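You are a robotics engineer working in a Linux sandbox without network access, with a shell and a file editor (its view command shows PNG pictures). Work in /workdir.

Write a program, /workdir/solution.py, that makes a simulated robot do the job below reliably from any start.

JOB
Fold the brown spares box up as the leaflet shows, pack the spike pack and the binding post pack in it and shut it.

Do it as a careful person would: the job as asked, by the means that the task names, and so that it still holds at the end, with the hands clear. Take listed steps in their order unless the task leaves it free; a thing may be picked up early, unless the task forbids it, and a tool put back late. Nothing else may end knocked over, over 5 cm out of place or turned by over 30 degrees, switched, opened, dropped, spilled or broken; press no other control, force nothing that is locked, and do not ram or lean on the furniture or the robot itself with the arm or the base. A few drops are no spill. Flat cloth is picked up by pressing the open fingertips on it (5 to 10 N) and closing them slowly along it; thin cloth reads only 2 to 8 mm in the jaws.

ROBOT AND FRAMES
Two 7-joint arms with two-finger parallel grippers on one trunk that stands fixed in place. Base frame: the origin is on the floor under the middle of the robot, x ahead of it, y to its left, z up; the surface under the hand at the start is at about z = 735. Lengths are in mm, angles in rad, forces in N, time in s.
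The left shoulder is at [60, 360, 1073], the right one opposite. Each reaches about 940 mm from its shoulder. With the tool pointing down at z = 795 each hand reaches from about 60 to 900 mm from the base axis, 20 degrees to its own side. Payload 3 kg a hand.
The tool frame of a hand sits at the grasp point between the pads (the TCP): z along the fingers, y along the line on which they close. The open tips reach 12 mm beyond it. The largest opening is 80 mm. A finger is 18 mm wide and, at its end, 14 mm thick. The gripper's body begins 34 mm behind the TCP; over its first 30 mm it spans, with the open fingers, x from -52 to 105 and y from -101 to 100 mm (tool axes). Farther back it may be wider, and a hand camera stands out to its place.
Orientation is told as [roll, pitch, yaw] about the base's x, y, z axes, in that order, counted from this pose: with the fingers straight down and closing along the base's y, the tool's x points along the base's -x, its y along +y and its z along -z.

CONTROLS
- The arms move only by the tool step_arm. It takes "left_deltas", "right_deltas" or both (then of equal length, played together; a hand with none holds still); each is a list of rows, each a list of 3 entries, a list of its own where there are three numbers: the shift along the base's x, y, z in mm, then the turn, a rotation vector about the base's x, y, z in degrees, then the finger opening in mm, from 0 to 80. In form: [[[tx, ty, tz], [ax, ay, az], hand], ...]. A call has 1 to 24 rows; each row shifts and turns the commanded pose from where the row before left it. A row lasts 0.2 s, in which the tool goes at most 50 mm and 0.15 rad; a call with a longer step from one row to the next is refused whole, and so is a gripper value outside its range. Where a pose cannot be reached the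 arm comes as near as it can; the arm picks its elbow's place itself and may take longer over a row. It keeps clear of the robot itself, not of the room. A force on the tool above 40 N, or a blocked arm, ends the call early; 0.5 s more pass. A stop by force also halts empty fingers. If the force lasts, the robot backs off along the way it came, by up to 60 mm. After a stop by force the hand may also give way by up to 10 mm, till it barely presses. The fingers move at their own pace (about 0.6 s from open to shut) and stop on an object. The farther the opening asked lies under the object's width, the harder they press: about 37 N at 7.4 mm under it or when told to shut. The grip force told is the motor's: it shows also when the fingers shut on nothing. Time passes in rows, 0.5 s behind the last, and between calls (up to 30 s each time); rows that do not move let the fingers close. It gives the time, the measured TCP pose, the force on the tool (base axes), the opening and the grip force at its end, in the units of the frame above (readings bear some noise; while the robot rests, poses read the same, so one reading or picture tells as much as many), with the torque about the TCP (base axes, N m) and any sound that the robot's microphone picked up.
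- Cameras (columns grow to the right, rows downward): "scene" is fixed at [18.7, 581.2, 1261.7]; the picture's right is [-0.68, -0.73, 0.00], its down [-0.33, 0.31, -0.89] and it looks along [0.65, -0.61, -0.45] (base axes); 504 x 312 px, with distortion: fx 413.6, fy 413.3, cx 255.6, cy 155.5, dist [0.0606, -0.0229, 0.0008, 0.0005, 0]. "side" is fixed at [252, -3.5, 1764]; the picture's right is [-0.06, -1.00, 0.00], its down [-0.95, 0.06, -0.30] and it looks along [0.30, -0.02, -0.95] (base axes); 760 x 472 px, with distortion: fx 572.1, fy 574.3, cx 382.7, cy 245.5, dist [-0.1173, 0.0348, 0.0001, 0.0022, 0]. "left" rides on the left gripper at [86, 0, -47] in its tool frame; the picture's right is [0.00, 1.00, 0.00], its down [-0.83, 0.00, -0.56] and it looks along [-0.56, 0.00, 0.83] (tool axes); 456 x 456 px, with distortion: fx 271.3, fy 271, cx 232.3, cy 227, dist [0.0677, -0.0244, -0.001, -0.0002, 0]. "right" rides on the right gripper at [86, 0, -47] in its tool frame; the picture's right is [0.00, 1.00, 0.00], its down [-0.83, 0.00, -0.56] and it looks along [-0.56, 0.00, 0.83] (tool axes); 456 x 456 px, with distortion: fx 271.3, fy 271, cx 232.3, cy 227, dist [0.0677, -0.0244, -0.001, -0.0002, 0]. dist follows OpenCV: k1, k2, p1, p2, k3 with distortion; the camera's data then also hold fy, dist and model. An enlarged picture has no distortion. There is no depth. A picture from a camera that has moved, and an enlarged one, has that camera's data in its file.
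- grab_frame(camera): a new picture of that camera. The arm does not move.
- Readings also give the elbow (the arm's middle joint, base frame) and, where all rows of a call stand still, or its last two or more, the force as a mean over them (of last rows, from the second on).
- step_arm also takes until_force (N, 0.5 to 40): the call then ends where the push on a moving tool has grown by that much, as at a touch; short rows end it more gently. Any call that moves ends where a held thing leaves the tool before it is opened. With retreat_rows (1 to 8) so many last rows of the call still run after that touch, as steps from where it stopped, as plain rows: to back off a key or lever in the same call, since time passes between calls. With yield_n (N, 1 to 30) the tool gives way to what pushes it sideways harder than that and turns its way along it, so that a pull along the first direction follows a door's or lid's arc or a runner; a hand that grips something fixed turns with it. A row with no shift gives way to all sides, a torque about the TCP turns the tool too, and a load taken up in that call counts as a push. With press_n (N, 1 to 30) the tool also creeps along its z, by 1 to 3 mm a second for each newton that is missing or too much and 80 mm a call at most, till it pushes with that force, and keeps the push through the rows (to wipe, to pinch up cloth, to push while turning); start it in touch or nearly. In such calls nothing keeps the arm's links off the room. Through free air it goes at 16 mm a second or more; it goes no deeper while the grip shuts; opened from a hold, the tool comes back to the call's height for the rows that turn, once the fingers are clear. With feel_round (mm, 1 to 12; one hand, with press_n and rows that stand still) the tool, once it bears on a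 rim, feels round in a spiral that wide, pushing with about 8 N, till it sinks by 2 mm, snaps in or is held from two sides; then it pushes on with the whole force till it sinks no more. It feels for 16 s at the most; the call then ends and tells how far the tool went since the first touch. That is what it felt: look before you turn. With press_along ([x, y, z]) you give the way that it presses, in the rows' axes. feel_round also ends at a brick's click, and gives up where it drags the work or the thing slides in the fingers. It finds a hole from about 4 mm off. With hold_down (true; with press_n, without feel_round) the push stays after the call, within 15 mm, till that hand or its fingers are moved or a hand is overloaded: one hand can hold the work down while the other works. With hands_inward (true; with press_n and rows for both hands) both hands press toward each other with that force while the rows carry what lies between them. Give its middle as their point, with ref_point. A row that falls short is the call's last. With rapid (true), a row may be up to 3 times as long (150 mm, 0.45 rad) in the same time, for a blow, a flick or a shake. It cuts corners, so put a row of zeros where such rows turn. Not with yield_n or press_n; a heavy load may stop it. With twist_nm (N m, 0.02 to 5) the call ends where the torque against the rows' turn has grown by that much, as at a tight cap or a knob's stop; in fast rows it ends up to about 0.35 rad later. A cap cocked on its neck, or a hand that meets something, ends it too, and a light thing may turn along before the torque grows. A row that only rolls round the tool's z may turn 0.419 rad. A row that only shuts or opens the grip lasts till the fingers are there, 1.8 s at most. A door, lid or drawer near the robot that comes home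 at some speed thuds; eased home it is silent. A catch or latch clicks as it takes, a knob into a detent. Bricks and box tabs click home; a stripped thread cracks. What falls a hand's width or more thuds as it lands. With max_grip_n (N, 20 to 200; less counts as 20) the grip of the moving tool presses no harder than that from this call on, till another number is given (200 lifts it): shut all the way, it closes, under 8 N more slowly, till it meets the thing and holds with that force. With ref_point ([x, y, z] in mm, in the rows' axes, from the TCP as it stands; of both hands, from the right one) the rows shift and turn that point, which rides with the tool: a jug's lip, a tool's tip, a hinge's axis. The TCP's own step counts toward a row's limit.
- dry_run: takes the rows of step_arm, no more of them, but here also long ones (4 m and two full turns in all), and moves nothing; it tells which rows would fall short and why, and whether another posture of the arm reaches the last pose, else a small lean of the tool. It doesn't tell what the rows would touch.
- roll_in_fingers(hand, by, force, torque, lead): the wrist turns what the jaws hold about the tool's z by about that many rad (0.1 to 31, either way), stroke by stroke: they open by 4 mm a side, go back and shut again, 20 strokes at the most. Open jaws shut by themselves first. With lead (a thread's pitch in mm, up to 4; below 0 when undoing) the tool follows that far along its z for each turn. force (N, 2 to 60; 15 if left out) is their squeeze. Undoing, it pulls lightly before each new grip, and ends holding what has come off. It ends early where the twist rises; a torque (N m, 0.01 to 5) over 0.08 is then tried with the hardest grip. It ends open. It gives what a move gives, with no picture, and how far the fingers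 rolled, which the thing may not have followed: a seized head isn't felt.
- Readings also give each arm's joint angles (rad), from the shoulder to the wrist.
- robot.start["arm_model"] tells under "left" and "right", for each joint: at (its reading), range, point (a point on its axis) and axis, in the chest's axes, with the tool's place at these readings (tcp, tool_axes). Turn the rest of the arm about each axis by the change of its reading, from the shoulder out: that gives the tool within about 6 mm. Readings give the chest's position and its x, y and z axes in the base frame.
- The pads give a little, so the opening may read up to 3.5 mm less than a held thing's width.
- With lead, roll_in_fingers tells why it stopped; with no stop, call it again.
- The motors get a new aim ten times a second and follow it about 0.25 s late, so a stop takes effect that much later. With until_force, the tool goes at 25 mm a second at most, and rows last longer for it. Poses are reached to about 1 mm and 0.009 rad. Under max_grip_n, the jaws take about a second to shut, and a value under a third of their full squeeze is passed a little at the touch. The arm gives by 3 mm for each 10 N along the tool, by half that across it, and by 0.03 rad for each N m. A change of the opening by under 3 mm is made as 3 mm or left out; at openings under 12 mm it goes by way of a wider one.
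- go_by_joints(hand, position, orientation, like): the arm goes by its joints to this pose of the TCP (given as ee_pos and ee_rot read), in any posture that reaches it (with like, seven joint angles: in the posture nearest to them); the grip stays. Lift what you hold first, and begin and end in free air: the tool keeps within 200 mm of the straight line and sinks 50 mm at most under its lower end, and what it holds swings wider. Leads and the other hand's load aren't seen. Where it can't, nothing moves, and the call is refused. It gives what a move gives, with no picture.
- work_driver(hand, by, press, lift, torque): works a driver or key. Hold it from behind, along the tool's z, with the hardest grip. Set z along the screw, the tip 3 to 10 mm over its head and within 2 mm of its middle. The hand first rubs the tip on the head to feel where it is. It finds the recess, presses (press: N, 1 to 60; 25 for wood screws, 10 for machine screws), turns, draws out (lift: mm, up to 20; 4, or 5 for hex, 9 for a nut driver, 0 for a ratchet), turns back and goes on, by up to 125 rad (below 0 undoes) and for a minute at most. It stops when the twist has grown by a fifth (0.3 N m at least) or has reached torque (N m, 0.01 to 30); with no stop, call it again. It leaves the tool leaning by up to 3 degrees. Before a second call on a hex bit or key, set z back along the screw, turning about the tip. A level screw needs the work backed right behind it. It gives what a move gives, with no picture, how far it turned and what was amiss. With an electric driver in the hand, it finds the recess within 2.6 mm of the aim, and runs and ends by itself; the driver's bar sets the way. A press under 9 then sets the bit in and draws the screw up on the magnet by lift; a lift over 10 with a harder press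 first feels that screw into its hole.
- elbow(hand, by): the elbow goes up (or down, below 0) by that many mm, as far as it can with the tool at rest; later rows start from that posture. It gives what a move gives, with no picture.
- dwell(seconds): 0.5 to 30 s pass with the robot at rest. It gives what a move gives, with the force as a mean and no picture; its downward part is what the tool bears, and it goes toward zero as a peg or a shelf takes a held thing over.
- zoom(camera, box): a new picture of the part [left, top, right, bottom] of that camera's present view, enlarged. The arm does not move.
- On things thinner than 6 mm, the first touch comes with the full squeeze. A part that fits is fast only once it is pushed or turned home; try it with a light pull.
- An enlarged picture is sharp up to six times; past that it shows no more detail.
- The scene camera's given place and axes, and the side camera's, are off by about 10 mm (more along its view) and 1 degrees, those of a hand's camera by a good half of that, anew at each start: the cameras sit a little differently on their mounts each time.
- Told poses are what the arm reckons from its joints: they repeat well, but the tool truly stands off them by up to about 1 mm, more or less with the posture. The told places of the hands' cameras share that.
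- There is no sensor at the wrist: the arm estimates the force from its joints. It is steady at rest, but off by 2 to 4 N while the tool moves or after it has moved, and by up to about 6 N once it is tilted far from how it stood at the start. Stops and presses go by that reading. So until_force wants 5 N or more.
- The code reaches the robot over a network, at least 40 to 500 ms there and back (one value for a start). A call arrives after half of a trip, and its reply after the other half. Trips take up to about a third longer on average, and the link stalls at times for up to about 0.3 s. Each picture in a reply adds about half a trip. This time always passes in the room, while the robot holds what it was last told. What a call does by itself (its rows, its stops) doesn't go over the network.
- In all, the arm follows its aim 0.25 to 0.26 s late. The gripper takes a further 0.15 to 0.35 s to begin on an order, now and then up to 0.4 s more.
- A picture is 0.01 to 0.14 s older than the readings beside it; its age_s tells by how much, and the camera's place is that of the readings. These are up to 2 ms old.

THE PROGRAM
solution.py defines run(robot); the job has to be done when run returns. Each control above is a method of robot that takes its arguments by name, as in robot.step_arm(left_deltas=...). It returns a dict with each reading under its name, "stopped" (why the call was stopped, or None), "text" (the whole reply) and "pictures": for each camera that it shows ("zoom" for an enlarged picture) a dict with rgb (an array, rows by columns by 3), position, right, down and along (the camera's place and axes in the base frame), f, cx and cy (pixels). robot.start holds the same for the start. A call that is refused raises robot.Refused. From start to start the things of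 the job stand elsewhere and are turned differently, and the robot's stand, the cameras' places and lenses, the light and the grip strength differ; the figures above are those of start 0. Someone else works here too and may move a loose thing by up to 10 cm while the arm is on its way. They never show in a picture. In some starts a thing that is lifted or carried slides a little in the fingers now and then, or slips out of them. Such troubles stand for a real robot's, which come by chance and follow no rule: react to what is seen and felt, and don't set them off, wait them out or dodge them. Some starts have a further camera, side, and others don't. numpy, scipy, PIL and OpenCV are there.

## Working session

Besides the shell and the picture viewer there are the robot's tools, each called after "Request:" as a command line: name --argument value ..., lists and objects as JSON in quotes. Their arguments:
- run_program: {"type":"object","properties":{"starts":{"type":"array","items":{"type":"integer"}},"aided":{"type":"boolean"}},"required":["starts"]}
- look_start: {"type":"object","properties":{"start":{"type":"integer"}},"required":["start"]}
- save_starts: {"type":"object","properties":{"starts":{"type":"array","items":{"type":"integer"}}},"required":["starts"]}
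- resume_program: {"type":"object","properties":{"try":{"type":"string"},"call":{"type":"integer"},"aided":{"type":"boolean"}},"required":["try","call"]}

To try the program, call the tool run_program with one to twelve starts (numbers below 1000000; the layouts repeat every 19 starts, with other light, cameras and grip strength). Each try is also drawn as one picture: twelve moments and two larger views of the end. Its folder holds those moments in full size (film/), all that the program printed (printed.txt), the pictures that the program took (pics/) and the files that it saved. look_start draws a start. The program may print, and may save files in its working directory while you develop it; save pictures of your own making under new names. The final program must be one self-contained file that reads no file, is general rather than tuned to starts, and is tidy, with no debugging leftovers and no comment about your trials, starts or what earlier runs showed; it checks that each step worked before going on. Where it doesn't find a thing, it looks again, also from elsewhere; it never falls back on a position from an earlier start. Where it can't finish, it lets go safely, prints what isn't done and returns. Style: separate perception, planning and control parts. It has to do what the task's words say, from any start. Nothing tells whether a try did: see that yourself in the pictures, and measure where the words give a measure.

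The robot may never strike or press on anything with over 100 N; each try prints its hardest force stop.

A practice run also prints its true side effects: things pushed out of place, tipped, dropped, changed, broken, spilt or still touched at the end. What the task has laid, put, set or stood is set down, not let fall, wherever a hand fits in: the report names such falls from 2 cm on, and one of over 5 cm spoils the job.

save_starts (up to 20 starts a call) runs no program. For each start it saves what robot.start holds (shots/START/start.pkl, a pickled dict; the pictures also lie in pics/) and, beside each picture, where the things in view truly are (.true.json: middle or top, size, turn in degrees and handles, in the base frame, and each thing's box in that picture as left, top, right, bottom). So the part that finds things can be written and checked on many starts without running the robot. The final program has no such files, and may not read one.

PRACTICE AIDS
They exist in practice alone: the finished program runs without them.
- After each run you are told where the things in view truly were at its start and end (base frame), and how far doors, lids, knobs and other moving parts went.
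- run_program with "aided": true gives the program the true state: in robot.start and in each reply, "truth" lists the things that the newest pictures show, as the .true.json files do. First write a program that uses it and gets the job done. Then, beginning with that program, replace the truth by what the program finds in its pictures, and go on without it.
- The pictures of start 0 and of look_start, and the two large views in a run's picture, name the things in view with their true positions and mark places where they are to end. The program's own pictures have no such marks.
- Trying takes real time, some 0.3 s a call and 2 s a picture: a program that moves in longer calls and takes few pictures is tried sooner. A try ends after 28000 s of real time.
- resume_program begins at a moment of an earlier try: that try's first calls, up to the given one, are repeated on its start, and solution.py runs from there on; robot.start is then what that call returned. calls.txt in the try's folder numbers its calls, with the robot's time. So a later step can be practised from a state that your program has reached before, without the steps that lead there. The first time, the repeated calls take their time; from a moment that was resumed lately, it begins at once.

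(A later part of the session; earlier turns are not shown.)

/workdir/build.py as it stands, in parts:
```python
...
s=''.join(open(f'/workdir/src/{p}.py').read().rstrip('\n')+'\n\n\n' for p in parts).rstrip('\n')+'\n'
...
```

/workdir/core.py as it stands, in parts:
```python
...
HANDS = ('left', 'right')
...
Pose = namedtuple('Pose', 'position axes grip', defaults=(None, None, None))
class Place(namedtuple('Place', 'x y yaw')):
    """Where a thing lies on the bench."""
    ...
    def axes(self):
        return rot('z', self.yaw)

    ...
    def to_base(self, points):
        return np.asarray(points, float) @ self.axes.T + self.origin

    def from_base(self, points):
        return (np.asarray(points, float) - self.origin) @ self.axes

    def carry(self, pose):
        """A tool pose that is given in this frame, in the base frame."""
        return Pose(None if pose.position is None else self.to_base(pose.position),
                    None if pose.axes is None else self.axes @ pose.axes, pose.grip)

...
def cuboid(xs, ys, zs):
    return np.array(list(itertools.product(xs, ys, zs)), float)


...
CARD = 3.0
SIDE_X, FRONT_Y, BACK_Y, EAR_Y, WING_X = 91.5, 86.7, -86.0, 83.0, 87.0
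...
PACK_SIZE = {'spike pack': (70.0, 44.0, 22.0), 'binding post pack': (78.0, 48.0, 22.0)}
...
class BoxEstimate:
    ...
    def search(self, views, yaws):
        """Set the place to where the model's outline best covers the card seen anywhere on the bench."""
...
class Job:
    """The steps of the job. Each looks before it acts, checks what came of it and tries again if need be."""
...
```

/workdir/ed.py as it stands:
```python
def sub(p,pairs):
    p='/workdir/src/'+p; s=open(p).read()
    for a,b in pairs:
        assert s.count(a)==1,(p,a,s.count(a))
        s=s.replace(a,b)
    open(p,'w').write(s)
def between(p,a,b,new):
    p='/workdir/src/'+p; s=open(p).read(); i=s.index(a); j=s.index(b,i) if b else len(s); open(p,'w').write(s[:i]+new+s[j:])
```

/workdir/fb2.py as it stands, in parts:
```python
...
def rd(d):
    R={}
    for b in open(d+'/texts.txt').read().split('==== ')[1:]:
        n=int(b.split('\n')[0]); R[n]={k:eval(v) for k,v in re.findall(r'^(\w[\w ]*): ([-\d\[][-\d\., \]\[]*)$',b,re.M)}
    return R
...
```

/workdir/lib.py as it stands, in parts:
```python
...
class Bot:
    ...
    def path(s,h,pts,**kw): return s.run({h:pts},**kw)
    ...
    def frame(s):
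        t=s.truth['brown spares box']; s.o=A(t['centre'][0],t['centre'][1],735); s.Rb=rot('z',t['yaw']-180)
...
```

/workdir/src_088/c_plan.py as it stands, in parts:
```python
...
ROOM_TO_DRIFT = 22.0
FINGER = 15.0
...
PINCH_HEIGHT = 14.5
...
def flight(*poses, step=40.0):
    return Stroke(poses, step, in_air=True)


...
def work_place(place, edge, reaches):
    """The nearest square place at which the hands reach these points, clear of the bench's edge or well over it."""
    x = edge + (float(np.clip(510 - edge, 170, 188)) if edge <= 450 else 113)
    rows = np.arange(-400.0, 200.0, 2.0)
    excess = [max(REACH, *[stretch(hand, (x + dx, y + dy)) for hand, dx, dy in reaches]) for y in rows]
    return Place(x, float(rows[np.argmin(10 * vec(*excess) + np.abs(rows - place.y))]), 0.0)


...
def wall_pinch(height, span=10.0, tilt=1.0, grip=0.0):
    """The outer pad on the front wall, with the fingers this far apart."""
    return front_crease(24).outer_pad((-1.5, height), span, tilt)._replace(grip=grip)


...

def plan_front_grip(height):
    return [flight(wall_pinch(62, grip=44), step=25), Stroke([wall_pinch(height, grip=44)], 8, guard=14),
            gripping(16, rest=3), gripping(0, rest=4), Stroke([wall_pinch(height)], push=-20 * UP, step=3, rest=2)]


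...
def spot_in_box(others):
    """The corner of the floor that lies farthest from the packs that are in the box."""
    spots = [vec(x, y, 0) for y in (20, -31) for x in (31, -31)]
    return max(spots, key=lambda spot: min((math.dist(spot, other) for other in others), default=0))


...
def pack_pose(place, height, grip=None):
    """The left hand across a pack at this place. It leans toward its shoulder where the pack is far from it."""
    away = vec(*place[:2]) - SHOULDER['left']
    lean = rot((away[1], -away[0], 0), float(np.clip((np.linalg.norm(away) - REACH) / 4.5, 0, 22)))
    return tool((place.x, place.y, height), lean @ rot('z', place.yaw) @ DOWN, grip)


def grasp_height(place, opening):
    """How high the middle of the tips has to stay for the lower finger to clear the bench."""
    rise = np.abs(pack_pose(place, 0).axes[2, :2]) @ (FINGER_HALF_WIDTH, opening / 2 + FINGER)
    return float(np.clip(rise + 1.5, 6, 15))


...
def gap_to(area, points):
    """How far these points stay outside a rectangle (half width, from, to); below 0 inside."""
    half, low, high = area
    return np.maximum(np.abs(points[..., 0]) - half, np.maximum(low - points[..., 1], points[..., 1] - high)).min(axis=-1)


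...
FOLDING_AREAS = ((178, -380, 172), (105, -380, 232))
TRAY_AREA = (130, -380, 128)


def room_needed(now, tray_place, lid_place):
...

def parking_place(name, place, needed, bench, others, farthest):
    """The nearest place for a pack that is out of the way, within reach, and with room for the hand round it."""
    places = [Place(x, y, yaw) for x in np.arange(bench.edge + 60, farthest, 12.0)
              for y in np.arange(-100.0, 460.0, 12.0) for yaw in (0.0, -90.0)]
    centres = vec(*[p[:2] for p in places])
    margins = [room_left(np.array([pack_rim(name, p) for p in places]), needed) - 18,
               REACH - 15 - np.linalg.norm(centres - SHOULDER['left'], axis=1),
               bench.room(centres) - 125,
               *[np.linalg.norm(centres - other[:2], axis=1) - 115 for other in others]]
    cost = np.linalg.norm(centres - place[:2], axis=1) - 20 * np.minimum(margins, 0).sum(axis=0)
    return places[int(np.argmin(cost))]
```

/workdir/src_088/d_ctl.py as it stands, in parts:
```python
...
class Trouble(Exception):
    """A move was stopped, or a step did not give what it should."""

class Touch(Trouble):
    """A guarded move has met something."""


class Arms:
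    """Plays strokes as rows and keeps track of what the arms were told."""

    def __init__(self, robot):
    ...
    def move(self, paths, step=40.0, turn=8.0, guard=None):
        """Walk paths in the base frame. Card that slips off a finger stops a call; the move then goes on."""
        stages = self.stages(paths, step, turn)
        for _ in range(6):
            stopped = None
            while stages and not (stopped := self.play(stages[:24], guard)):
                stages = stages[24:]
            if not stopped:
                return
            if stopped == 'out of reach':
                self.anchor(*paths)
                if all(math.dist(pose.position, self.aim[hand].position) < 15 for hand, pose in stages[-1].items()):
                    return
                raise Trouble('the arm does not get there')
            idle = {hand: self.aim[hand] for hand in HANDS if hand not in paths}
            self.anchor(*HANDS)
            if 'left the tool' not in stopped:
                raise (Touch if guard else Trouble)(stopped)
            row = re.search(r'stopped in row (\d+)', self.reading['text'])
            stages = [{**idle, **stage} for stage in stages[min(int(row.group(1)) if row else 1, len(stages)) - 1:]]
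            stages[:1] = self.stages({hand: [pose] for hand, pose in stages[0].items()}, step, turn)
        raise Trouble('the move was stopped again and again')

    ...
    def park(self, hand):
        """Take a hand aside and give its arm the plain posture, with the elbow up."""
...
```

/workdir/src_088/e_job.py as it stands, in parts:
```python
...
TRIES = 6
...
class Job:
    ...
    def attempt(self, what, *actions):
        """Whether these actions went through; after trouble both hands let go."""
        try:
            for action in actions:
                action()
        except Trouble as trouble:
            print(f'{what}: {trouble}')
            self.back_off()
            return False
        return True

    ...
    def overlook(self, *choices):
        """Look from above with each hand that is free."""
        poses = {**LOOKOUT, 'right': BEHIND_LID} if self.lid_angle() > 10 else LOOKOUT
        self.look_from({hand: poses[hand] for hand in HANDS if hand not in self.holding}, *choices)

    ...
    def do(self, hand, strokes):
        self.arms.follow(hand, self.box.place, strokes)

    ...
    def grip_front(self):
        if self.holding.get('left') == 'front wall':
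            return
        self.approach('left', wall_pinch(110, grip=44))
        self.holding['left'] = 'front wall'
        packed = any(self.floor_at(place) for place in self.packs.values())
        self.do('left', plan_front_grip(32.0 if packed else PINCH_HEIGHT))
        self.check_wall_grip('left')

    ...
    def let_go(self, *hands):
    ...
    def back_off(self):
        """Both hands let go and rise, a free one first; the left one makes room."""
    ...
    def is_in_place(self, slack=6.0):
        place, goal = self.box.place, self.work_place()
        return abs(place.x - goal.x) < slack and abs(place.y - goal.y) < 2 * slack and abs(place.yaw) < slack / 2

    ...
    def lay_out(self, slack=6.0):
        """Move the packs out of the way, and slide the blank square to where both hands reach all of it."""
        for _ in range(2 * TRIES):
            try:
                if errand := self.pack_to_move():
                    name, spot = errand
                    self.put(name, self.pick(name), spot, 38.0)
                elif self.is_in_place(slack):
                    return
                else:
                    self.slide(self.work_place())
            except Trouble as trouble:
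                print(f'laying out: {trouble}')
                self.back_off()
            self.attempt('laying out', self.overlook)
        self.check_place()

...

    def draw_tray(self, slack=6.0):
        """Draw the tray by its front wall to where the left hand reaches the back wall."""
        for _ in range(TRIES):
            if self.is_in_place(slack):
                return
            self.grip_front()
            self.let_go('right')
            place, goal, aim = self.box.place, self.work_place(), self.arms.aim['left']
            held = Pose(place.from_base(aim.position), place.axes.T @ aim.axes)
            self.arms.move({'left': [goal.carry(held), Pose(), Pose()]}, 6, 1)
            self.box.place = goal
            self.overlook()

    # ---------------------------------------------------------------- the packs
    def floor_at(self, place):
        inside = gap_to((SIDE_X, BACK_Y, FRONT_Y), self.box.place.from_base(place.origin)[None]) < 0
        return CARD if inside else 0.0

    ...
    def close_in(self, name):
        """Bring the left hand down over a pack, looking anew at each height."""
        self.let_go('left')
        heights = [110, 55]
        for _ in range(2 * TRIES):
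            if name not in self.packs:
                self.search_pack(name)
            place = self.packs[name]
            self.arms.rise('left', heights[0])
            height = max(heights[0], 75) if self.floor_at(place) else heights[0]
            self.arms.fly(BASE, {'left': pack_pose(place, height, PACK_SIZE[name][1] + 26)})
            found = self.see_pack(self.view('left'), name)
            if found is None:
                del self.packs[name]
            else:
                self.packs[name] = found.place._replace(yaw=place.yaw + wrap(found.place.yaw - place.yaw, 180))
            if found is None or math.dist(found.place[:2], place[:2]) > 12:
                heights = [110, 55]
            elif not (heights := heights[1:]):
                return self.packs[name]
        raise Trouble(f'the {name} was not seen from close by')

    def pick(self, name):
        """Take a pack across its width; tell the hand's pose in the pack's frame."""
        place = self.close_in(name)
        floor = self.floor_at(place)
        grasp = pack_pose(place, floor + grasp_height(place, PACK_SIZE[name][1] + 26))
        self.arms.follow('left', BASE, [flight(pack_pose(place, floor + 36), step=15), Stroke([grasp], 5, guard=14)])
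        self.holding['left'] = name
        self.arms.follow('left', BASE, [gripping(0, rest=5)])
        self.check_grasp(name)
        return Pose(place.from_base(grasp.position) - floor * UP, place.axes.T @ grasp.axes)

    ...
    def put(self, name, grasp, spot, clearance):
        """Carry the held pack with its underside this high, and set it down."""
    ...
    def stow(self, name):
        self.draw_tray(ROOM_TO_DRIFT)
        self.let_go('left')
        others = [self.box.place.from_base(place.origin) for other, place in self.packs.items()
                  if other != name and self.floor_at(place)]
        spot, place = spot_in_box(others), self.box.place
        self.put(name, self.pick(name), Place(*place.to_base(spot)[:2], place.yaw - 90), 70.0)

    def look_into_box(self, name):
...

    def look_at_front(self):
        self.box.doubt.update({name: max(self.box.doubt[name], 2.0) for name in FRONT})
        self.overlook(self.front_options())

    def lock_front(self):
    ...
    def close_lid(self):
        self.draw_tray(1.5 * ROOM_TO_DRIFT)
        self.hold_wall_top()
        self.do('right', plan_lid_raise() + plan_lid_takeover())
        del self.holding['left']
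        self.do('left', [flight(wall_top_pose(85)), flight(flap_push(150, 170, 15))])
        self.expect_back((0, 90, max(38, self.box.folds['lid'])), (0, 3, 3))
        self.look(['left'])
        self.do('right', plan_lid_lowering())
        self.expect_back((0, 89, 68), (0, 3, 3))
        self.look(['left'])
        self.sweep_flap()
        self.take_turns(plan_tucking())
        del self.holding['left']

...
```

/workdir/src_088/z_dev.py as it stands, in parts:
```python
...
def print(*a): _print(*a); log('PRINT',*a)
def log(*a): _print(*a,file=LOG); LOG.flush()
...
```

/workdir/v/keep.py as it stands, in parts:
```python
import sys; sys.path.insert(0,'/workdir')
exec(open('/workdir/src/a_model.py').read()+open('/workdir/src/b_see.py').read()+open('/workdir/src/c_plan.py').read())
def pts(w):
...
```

View /workdir/v/m.png

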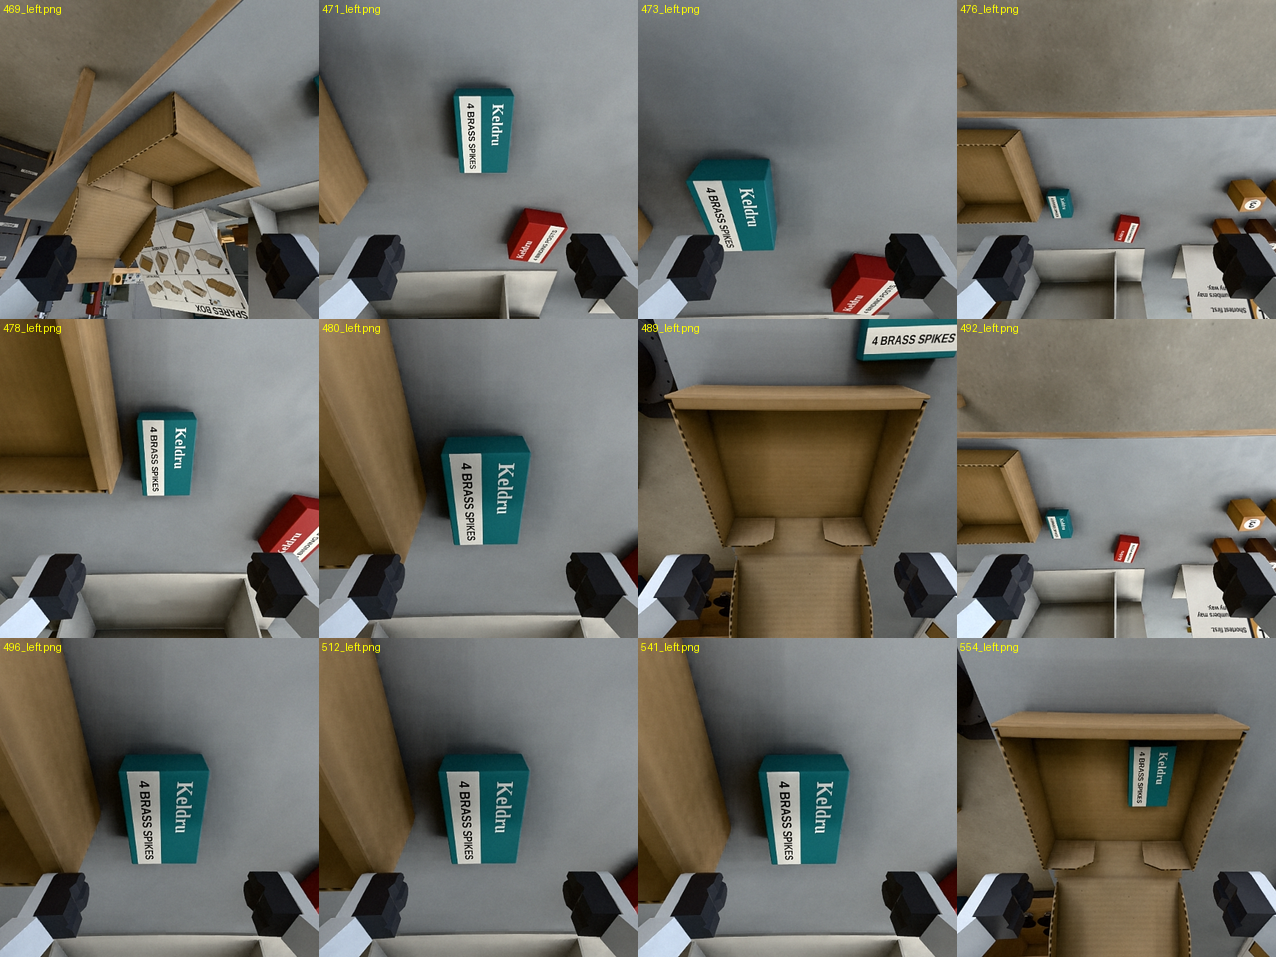

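```bash
cd /workdir && python3 - <<'E'
import re,glob
from fb2 import rd
import numpy as np
for d in sorted(glob.glob('runs/08[78]_*')+glob.glob('runs/090_*')):
    L=open(d+'/log.txt').read(); i=L.find('==== 6')
    if i<0: continue
    X=rd(d); ls=[l for l in L[i:].split('\n') if re.match(r'\s*\[\d+\] \d+s',l)][:8]
    o=[]
    for l in ls[1:]:
        n=int(re.match(r'\s*\[(\d+)',l)[1]); f=X[n]['left_force']; b=re.search(r'box (\S+) (\S+) (\S+)',l); r=re.search(r' F(\S+)',l)[1]
        o.append('%.0f,%.0f|%s|%s'%(f[1],f[2],r.split(',',1)[1],b[2]))
    print(d[5:8],d[-3:],b[1],'  '.join(o[:6]))
E
```

```text
087 267 623 -5,26|-2,3|-37  -5,26|-1,3|-37  -5,26|-8,17|-37  -5,26|-8,17|-37  0,3|3,8|-34  -0,3|1,0|-35
087 268 543 -7,28|0,1|-13  -7,27|-2,-1|-13  -7,26|-11,13|-13  -7,26|-10,14|-13  -4,25|-7,8|-11  -4,26|1,-1|-11
087 269 540 -5,24|-0,-0|-112  -5,24|-3,2|-112  -5,24|-13,17|-112  -5,24|-13,17|-112  -5,24|-11,14|-110  -5,23|2,2|-110
087 273 544 -4,28|-0,1|-111  -4,28|-1,4|-111  -4,28|-9,17|-111  -4,28|-9,18|-110  -4,28|-10,11|-110  -4,28|0,-1|-110
087 275 539 0,25|2,1|-114  0,24|-3,3|-114  0,24|-11,17|-114  2,22|-4,18|-109  1,24|-5,13|-109  1,24|1,1|-109
087 279 584 -5,27|-2,-1|-25  -5,27|-3,-0|-25  -5,27|-10,14|-25  -5,26|-9,14|-25  -5,26|-10,10|-25  -5,26|-0,-1|-25
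087 281 510 -4,27|-2,0|-135  -4,26|-2,0|-135  -4,26|-9,15|-135  -5,26|-12,14|-133  -1,24|-4,9|-131  -1,24|-1,-1|-131
087 289 510 -4,25|-1,2|-136  -4,25|-5,4|-136  -4,25|-14,19|-136  -4,25|-14,19|-136  -3,24|-12,13|-135  -3,24|1,2|-135
087 300 508 -6,24|0,1|-137  -6,24|-4,-0|-137  -6,24|-12,15|-137  -6,24|-12,14|-137  -4,23|-10,10|-134  -4,23|1,-0|-134
088 269 540 -5,27|0,-0|-113  -5,27|-2,2|-112  -5,27|-8,16|-112  -5,26|-10,16|-112  -5,26|-11,15|-111  -5,26|2,4|-111
088 270 510 -2,26|1,3|-136  -2,26|-1,3|-136  -2,26|-11,18|-136  -2,25|-9,19|-136  -2,25|-9,14|-136  -2,25|0,1|-136
088 271 505 -4,27|0,3|-139  -4,26|-2,3|-139  -4,26|-11,18|-139  -4,26|-11,19|-139  -4,25|-10,16|-139  -4,25|-0,2|-139
088 290 506 -4,28|0,1|-138  -4,28|-1,2|-138  -4,28|-8,16|-138  -4,28|-9,15|-138  -4,28|-10,14|-138  -4,28|-1,0|-137
088 304 590 -5,26|-1,1|-69  -5,26|-4,3|-69  -5,26|-11,19|-69  -5,26|-12,20|-69  -5,26|-12,15|-68  -5,26|0,1|-68
088 308 508 -3,25|1,-0|-138  -3,24|-1,2|-138  -3,24|-9,17|-138  -3,24|-8,17|-138  -3,24|-11,13|-138  -3,25|1,-1|-138
088 309 505 -5,25|0,2|-141  -5,25|-4,4|-141  -5,24|-13,19|-141  -5,24|-11,17|-141  -4,24|-11,14|-140  -5,24|1,2|-140
088 310 584 -6,25|1,0|-76  -6,25|-1,1|-76  -6,25|-9,16|-76  -6,25|-9,16|-75  -6,26|-6,14|-75  -6,26|3,0|-75
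088 312 586 -1,27|-1,-0|-59  -1,27|-5,4|-59  -1,26|-11,20|-59  -1,26|-12,19|-58  -1,26|-11,14|-58  -1,26|1,-2|-57
088 313 539 -4,28|0,0|-110  -4,28|-1,0|-110  -4,27|-7,16|-110  -4,27|-7,16|-110  1,26|-1,14|-107  1,26|1,-0|-107
090 403 506 -4,25|-1,1|-140  -4,25|-5,3|-140  -4,24|-13,17|-140  -4,24|-13,18|-139  -4,25|-10,15|-139  -4,25|2,1|-139
090 405 581 -4,28|1,1|-75  -4,28|-2,2|-75  -4,28|-10,16|-75  2,5|-2,4|-72  2,5|-1,-0|-72  2,5|-1,-0|-72
090 407 588 -4,27|-1,0|-55  -4,27|-3,3|-55  -4,26|-11,18|-55  -4,26|-14,18|-54  -1,26|-11,16|-52  -1,26|0,-1|-52
090 408 539 -5,27|1,1|-113  -5,28|-4,2|-113  -5,28|-10,16|-113  -5,28|-10,16|-112  -5,27|-8,14|-112  -5,28|2,-0|-112
```

```bash
cd /workdir && python3 - <<'E'
from ed import *
sub('d_ctl.py',[('''class Touch(Trouble):
    """A guarded move has met something."""
''','''class Touch(Trouble):
    """A guarded move has met something."""


class Cramped(Trouble):
    """An arm does not get to a pose from the posture that the arms are in."""
'''),("raise Trouble('the arm does not get there')","raise Cramped('the arm does not get there')")])
sub('c_plan.py',[('''def plan_front_grip(height):
    return [flight(wall_pinch(62, grip=44), step=25)''','''def plan_front_grip(height=32.0):
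    """Take the front wall, above any pack that lies beside it."""
    return [flight(wall_pinch(62, grip=44), step=25)'''),
('''TRAY_AREA = (130, -380, 128)
''','''TRAY_AREA = (130, -380, 128)
TRAY_WALLS = (SIDE_X + CARD, BACK_Y - CARD, FRONT_Y + CARD)
'''),
('''def parking_place(''','''def place_clear_of(name, place, tray):
    """Where to draw the tray if its wall is in the way of the fingers round a pack on the bench; else None."""
    half = pack_opening(name) / 2 + 2 * FINGER
    fingers = place.to_base(cuboid((-13, 13), np.linspace(-half, half, 7), (0,)))
    if gap_to(TRAY_WALLS, tray.from_base(fingers)) > 0:
        return None
    places = (Place(tray.x + way * dx, tray.y + way * dy, tray.yaw)
              for way in range(20, 81, 10) for dx, dy in ((0, -1), (-1, 0), (1, 0)))
    return next((other for other in places if gap_to(TRAY_WALLS, other.from_base(fingers)) > 10), None)


def parking_place('''),
('''def grasp_height(place, opening):''','''def pack_opening(name):
    return PACK_SIZE[name][1] + 26


def grasp_height(place, opening):''')])
sub('e_job.py',[('''        """Whether these actions went through; after trouble both hands let go."""
        try:
            for action in actions:
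                action()
        except Trouble as trouble:
            print(f'{what}: {trouble}')
            self.back_off()
            return False
''','''        """Whether these actions went through. After trouble both hands let go; cramped arms take a new posture."""
        try:
            for action in actions:
                action()
        except Trouble as trouble:
            print(f'{what}: {trouble}')
            self.back_off()
            if isinstance(trouble, Cramped):
                for hand in HANDS:
                    with suppress(Trouble):
                        self.arms.park(hand)
            return False
'''),
('''        packed = any(self.floor_at(place) for place in self.packs.values())
        self.do('left', plan_front_grip(32.0 if packed else PINCH_HEIGHT))
''','''        self.do('left', plan_front_grip())
'''),
('''    def draw_tray(self, slack=6.0):
        """Draw the tray by its front wall to where the left hand reaches the back wall."""
        for _ in range(TRIES):
            if self.is_in_place(slack):
                return
            self.grip_front()
            self.let_go('right')
            place, goal, aim = self.box.place, self.work_place(), self.arms.aim['left']
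            held = Pose(place.from_base(aim.position), place.axes.T @ aim.axes)
            self.arms.move({'left': [goal.carry(held), Pose(), Pose()]}, 6, 1)
            self.box.place = goal
            self.overlook()
''','''    def draw_tray(self, goal):
        """Draw the tray over the bench by its front wall."""
        self.grip_front()
        place, aim = self.box.place, self.arms.aim['left']
        held = Pose(place.from_base(aim.position), place.axes.T @ aim.axes)
        self.arms.move({'left': [goal.carry(held), Pose(), Pose()]}, 6, 1)
        self.box.place = goal
        self.overlook()

    def centre_tray(self, slack):
        for _ in range(TRIES):
            if self.is_in_place(slack):
                return
            self.draw_tray(self.work_place())
'''),
('''                    self.put(name, self.pick(name), spot, 38.0)''','''                    self.put(name, self.pick(name, self.close_in(name)), spot, 38.0)'''),
('''pack_pose(place, height, PACK_SIZE[name][1] + 26)''','''pack_pose(place, height, pack_opening(name))'''),
('''    def pick(self, name):
        """Take a pack across its width; tell the hand's pose in the pack's frame."""
        place = self.close_in(name)
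        floor = self.floor_at(place)
        grasp = pack_pose(place, floor + grasp_height(place, PACK_SIZE[name][1] + 26))''','''    def pick(self, name, place):
        """Take a pack across its width; tell the hand's pose in the pack's frame."""
        floor = self.floor_at(place)
        grasp = pack_pose(place, floor + grasp_height(place, pack_opening(name)))'''),
('''        self.draw_tray(ROOM_TO_DRIFT)
        self.let_go('left')
        others = [self.box.place.from_base(place.origin) for other, place in self.packs.items()
                  if other != name and self.floor_at(place)]
        spot, place = spot_in_box(others), self.box.place
        self.put(name, self.pick(name), Place(*place.to_base(spot)[:2], place.yaw - 90), 70.0)
''','''        self.centre_tray(ROOM_TO_DRIFT)
        place = self.close_in(name)
        if not self.floor_at(place) and (aside := place_clear_of(name, place, self.box.place)):
            self.draw_tray(aside)
            place = self.close_in(name)
        tray = self.box.place
        others = [tray.from_base(lying.origin) for other, lying in self.packs.items()
                  if other != name and self.floor_at(lying)]
        self.put(name, self.pick(name, place), Place(*tray.to_base(spot_in_box(others))[:2], tray.yaw - 90), 70.0)
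'''),
('''    def look_at_front(self):
''','''    def look_at_front(self):
        """The left arm has had to wind itself round the right one; it gets its plain posture back."""
        self.arms.park('left')
'''),
('''        self.draw_tray(1.5 * ROOM_TO_DRIFT)''','''        self.centre_tray(1.5 * ROOM_TO_DRIFT)''')])
E
grep -n "draw_tray\|centre_tray\|\.pick(" src/*.py; cat ed.py
```

```text
src/e_job.py:275:                    self.put(name, self.pick(name, self.close_in(name)), spot, 38.0)
src/e_job.py:307:    def draw_tray(self, goal):
src/e_job.py:316:    def centre_tray(self, slack):
src/e_job.py:320:            self.draw_tray(self.work_place())
src/e_job.py:411:        self.centre_tray(ROOM_TO_DRIFT)
src/e_job.py:414:            self.draw_tray(aside)
src/e_job.py:419:        self.put(name, self.pick(name, place), Place(*tray.to_base(spot_in_box(others))[:2], tray.yaw - 90), 70.0)
src/e_job.py:636:        self.centre_tray(1.5 * ROOM_TO_DRIFT)
def sub(p,pairs):
    p='/workdir/src/'+p; s=open(p).read()
    for a,b in pairs:
        assert s.count(a)==1,(p,a,s.count(a))
        s=s.replace(a,b)
    open(p,'w').write(s)
def between(p,a,b,new):
    p='/workdir/src/'+p; s=open(p).read(); i=s.index(a); j=s.index(b,i) if b else len(s); open(p,'w').write(s[:i]+new+s[j:])
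```

```bash
cd /workdir && python3 - <<'E'
from ed import *
between('c_plan.py','def place_clear_of(','def parking_place(','''def place_clear_of(name, place, tray):
    """Where to draw the tray if its wall is in the way of the fingers round a pack on the bench; else None."""
    half = pack_opening(name) / 2 + 2 * FINGER
    fingers = place.to_base(cuboid((-13, 13), np.linspace(-half, half, 7), (0,)))

    def gap(other):
        return gap_to(TRAY_WALLS, other.from_base(fingers))

    places = (tray._replace(y=tray.y - way) for way in range(10, 111, 10))
    return None if gap(tray) > 0 else next((other for other in places if gap(other) > 10), None)


''')
open('/workdir/src/zz_extra.py','w').write('''
_pc=place_clear_of; _once=[]
def place_clear_of(name,place,tray):
    r=_pc(name,place,tray)
    if r is None and not _once: 
        _once.append(1); r=tray._replace(y=tray.y-(40+int(abs(place.y)*7)%60))
    log('  ASIDE',name,r and np.round(r)); return r
_do=Job.do; _f=[]
_pf=plan_front_wall
class Boom(list):
    def __iter__(s):
        yield from s[:2 if len(s)==5 else 3]
        raise Cramped('forced')
def plan_front_wall(r):
    p=_pf(r)
    if not _f and FLAG: _f.append(1); return Boom(p)
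    return p
_run=run
def run(robot):
    global FLAG
    FLAG=int(abs(robot.start['left_ee_pos'][0])*10)%2==0
    _run(robot)
''')
E
python3 build.py dev && python3 - <<'E'
import sys; sys.path.insert(0,'/workdir')
from core import *
t=Place(590,-78,-2)
for p in [(640,57,0),(640,37,0),(640,57,-90),(640,45,45),(640,90,0),(720,0,-90),(720,0,0),(460,20,-60)]:
    print(p,place_clear_of('spike pack',Place(*p),t))
print(len(plan_front_wall(False)),len(plan_front_wall(True)))
E
grep -h "left_ee_pos" runs/090_*/texts.txt | head -1 | cut -c1-100
```

```text
(640, 57, 0) Place(x=590, y=-108, yaw=-2)
(640, 37, 0) Place(x=590, y=-128, yaw=-2)
(640, 57, -90) None
(640, 45, 45) Place(x=590, y=-108, yaw=-2)
(640, 90, 0) None
(720, 0, -90) Place(x=590, y=-118, yaw=-2)
(720, 0, 0) None
(460, 20, -60) None
6 5
left_ee_pos: [420.7, 189.9, 1016.8]
```

Request:
run_program --starts '[411,412,413,415,416,417,418,419,422,423,424,427]' --aided true

```text
start 411: the program ran to its end; ended at 1115 s after 528 calls; force stops 2, the hardest at 40 N; side effects: none; picture: runs/091_start411/film.png
truly, at the start (base frame, mm): brown spares box middle [679.0, -163.0, 736.0], turned 157.0 degrees; spike pack middle [742.0, 171.0, 746.0], turned -82.0 degrees; brown spares box inside top [678.0, -165.0, 738.0], turned 157.0 degrees; binding post pack middle [599.0, 105.0, 746.0], turned -49.0 degrees; brown spares box right back ear middle [528.0, -222.0, 736.0], turned to 0.0 degrees (shut 90.0, open 0.0); brown spares box right lid wing middle [495.0, -328.0, 736.0], turned to 0.0 degrees (shut 90.0, open 0.0); oak diffuser block middle [630.0, 395.0, 760.0], turned -85.0 degrees; brown spares box right side middle [571.0, -118.0, 736.0], turned to 0.0 degrees (shut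 90.0, open 0.0); brown spares box right front ear middle [614.0, -14.0, 736.0], turned to -0.0 degrees (shut 90.0, open 0.0); brown spares box back wall middle [636.0, -267.0, 736.0], turned to -0.0 degrees (shut 90.0, open 0.0); brown spares box lid middle [595.0, -366.0, 736.0], turned to 0.0 degrees (shut 90.0, open 0.0); cherry diffuser block middle [755.0, 395.0, 775.0], turned -86.0 degrees; oak diffuser block middle [630.0, 475.0, 780.0], turned -90.0 degrees; brown spares box inner wall middle [744.0, -6.0, 736.0], turned to -0.0 degrees (shut 90.0, open 0.0); brown spares box wall top middle [733.0, -33.0, 736.0], turned to -0.0 degrees (shut 90.0, open 0.0); brown spares box lid flap middle [556.0, -460.0, 736.0], turned to 0.0 degrees (shut 90.0, open 0.0)
truly, at the end (base frame, mm): brown spares box middle [579.0, -104.0, 736.0], turned 179.0 degrees; spike pack middle [611.0, -84.0, 749.0], turned -91.0 degrees; brown spares box inside top [579.0, -106.0, 738.0], turned 179.0 degrees; binding post pack middle [547.0, -134.0, 749.0], turned -91.0 degrees; brown spares box right front ear middle [518.0, -19.0, 762.0], turned to 89.6 degrees (shut 90.0, open 0.0); brown spares box wall top middle [581.0, -20.0, 788.0], turned to 84.2 degrees (shut 90.0, open 0.0); brown spares box right side middle [487.0, -102.0, 762.0], turned to 89.9 degrees (shut 90.0, open 0.0); brown spares box right lid wing middle [492.0, -107.0, 764.0], turned to 91.1 degrees (shut 90.0, open 0.0); brown spares box front wall middle [581.0, -17.0, 762.0], turned to 89.5 degrees (shut 90.0, open 0.0); brown spares box inner wall middle [580.0, -24.0, 763.0], turned to 94.9 degrees (shut 90.0, open 0.0); brown spares box lid flap middle [580.0, -29.0, 760.0], turned to 85.2 degrees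 (shut 90.0, open 0.0); brown spares box lid middle [579.0, -111.0, 784.0], turned to 94.6 degrees (shut 90.0, open 0.0); brown spares box left front ear middle [643.0, -22.0, 762.0], turned to 89.6 degrees (shut 90.0, open 0.0); brown spares box right back ear middle [514.0, -186.0, 762.0], turned to 89.5 degrees (shut 90.0, open 0.0); brown spares box back wall middle [577.0, -192.0, 762.0], turned to 87.7 degrees (shut 90.0, open 0.0); brown spares box left lid wing middle [665.0, -111.0, 764.0], turned to 90.6 degrees (shut 90.0, open 0.0)
truly, parts that move: brown spares box right back ear turns from 90 (shut) to 0 (open) degrees: 0 at the start, -69.2 to 147.9 on the way, 89.5 at the end; brown spares box right lid wing turns from 90 (shut) to 0 (open) degrees: 0 at the start, 0 to 163.7 on the way, 91.1 at the end; brown spares box right side turns from 90 (shut) to 0 (open) degrees: 0 at the start, -0.4 to 159.5 on the way, 89.9 at the end; brown spares box right front ear turns from 90 (shut) to 0 (open) degrees: -0 at the start, -68.8 to 143.8 on the way, 89.6 at the end; brown spares box back wall turns from 90 (shut) to 0 (open) degrees: -0 at the start, -0.7 to 91.3 on the way, 87.7 at the end; brown spares box lid turns from 90 (shut) to 0 (open) degrees: 0 at the start, -2.1 to 94.6 on the way, 94.6 at the end; brown spares box inner wall turns from 90 (shut) to 0 (open) degrees: -0 at the start, -1.2 to 109.4 on the way, 94.9 at the end; brown spares box wall top turns from 90 (shut) to 0 (open) degrees: -0 at the start, -0.4 to 98 on the way, 84.2 at the end
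folding the near side: stopped in row 16 (right hand): the force on the tool passed its limit at 40 N (the readings are from after the stop); the commanded pose is now the measured one
locking the front wall: forced
folding the flap: stopped in row 2 (left hand): the force on the tool passed its limit at 40 N (the readings are from after the stop); the commanded pose is now the measured one
DONE 1111.7

start 412: the program ran to its end; ended at 473 s after 219 calls; force stops 0; side effects: none; picture: runs/091_start412/film.png
truly, at the start (base frame, mm): brown spares box middle [591.0, -16.0, 736.0], turned -176.0 degrees; spike pack middle [731.0, 188.0, 746.0], turned 151.0 degrees; brown spares box inside top [591.0, -17.0, 738.0], turned -176.0 degrees; binding post pack middle [606.0, 299.0, 746.0], turned 28.0 degrees; brown spares box back wall middle [598.0, -128.0, 736.0], turned to -0.0 degrees (shut 90.0, open 0.0); brown spares box left back ear middle [715.0, -120.0, 736.0], turned to 0.0 degrees (shut 90.0, open 0.0); brown spares box lid middle [605.0, -235.0, 736.0], turned to 0.0 degrees (shut 90.0, open 0.0); brown spares box left lid wing middle [712.0, -231.0, 736.0], turned to 0.0 degrees (shut 90.0, open 0.0); brown spares box inner wall middle [580.0, 153.0, 736.0], turned to -0.0 degrees (shut 90.0, open 0.0); brown spares box left side middle [708.0, -8.0, 736.0], turned to 0.0 degrees (shut 90.0, open 0.0); brown spares box right back ear middle [481.0, -135.0, 736.0], turned to 0.0 degrees (shut 90.0, open 0.0); brown spares box wall top middle [582.0, 125.0, 736.0], turned to -0.0 degrees (shut 90.0, open 0.0); brown spares box right lid wing middle [498.0, -245.0, 736.0], turned to 0.0 degrees (shut 90.0, open 0.0);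 brown spares box front wall middle [584.0, 96.0, 736.0], turned to -0.0 degrees (shut 90.0, open 0.0); brown spares box right front ear middle [467.0, 89.0, 736.0], turned to -0.0 degrees (shut 90.0, open 0.0); brown spares box lid flap middle [611.0, -337.0, 736.0], turned to 0.0 degrees (shut 90.0, open 0.0)
truly, at the end (base frame, mm): brown spares box middle [587.0, -16.0, 737.0], turned -179.0 degrees; spike pack middle [709.0, 357.0, 746.0], turned -180.0 degrees; brown spares box inside top [587.0, -17.0, 738.0], turned -179.0 degrees; binding post pack middle [606.0, 299.0, 746.0], turned 28.0 degrees; brown spares box right back ear middle [524.0, -101.0, 764.0], turned to 88.3 degrees (shut 90.0, open 0.0); brown spares box back wall middle [589.0, -128.0, 737.0], turned to -0.0 degrees (shut 90.0, open 0.0); brown spares box left back ear middle [653.0, -98.0, 763.0], turned to 89.0 degrees (shut 90.0, open 0.0); brown spares box lid middle [591.0, -235.0, 737.0], turned to 0.0 degrees (shut 90.0, open 0.0); brown spares box right front ear middle [522.0, 68.0, 764.0], turned to 87.0 degrees (shut 90.0, open 0.0); brown spares box left front ear middle [649.0, 71.0, 763.0], turned to 85.6 degrees (shut 90.0, open 0.0); brown spares box wall top middle [585.0, 125.0, 737.0], turned to -0.2 degrees (shut 90.0, open 0.0); brown spares box front wall middle [585.0, 97.0, 737.0], turned to 0.0 degrees (shut 90.0, open 0.0); brown spares box inner wall middle [584.0, 154.0, 736.0], turned to 0.2 degrees (shut 90.0, open 0.0); brown spares box right side middle [494.0, -17.0, 762.0], turned to 86.3 degrees (shut 90.0, open 0.0); brown spares box left side middle [680.0, -14.0, 762.0], turned to 87.2 degrees (shut 90.0, open 0.0); brown spares box right lid wing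 middle [484.0, -240.0, 737.0], turned to 0.1 degrees (shut 90.0, open 0.0)
truly, parts that move: brown spares box back wall turns from 90 (shut) to 0 (open) degrees: -0 at the start, -0.5 to 0.1 on the way, -0 at the end; brown spares box left back ear turns from 90 (shut) to 0 (open) degrees: 0 at the start, -50.5 to 152.5 on the way, 89 at the end; brown spares box lid turns from 90 (shut) to 0 (open) degrees: 0 at the start, 0 to 0.4 on the way, 0 at the end; brown spares box left lid wing turns from 90 (shut) to 0 (open) degrees: 0 at the start, 0 to 0 on the way, 0 at the end; brown spares box inner wall turns from 90 (shut) to 0 (open) degrees: -0 at the start, -0 to 0.4 on the way, 0.2 at the end; brown spares box left side turns from 90 (shut) to 0 (open) degrees: 0 at the start, 0 to 154.3 on the way, 87.2 at the end; brown spares box right back ear turns from 90 (shut) to 0 (open) degrees: 0 at the start, -68.5 to 149.3 on the way, 88.3 at the end; brown spares box wall top turns from 90 (shut) to 0 (open) degrees: -0 at the start, -0.4 to -0 on the way, -0.2 at the end
FAILED in 3 fold the ears in: folding the near front ear: no success in 6 tries

start 413: the program ran to its end; ended at 1035 s after 546 calls; force stops 2, the hardest at 40 N; side effects: none; picture: runs/091_start413/film.png
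truly, at the start (base frame, mm): brown spares box middle [582.0, -217.0, 736.0], turned -175.0 degrees; spike pack middle [630.0, 85.0, 746.0], turned -44.0 degrees; brown spares box inside top [582.0, -218.0, 738.0], turned -175.0 degrees; binding post pack middle [519.0, 104.0, 746.0], turned 141.0 degrees; cherry diffuser block middle [705.0, 345.0, 775.0], turned -86.0 degrees; oak diffuser block middle [580.0, 345.0, 760.0], turned -85.0 degrees; brown spares box back wall middle [592.0, -329.0, 736.0], turned to -0.0 degrees (shut 90.0, open 0.0); brown spares box lid middle [601.0, -435.0, 736.0], turned to 0.0 degrees (shut 90.0, open 0.0); brown spares box right back ear middle [475.0, -339.0, 736.0], turned to 0.0 degrees (shut 90.0, open 0.0); brown spares box right lid wing middle [495.0, -448.0, 736.0], turned to 0.0 degrees (shut 90.0, open 0.0); brown spares box inner wall middle [567.0, -48.0, 736.0], turned to -0.0 degrees (shut 90.0, open 0.0); oak diffuser block middle [580.0, 425.0, 780.0], turned -90.0 degrees; brown spares box left lid wing middle [708.0, -429.0, 736.0], turned to 0.0 degrees (shut 90.0, open 0.0); brown spares box left back ear middle [708.0, -318.0, 736.0], turned to 0.0 degrees (shut 90.0, open 0.0); brown spares box lid flap middle [611.0, -537.0, 736.0], turned to 0.0 degrees (shut 90.0, open 0.0); brown spares box right side middle [465.0, -227.0, 736.0], turned to 0.0 degrees (shut 90.0, open 0.0)
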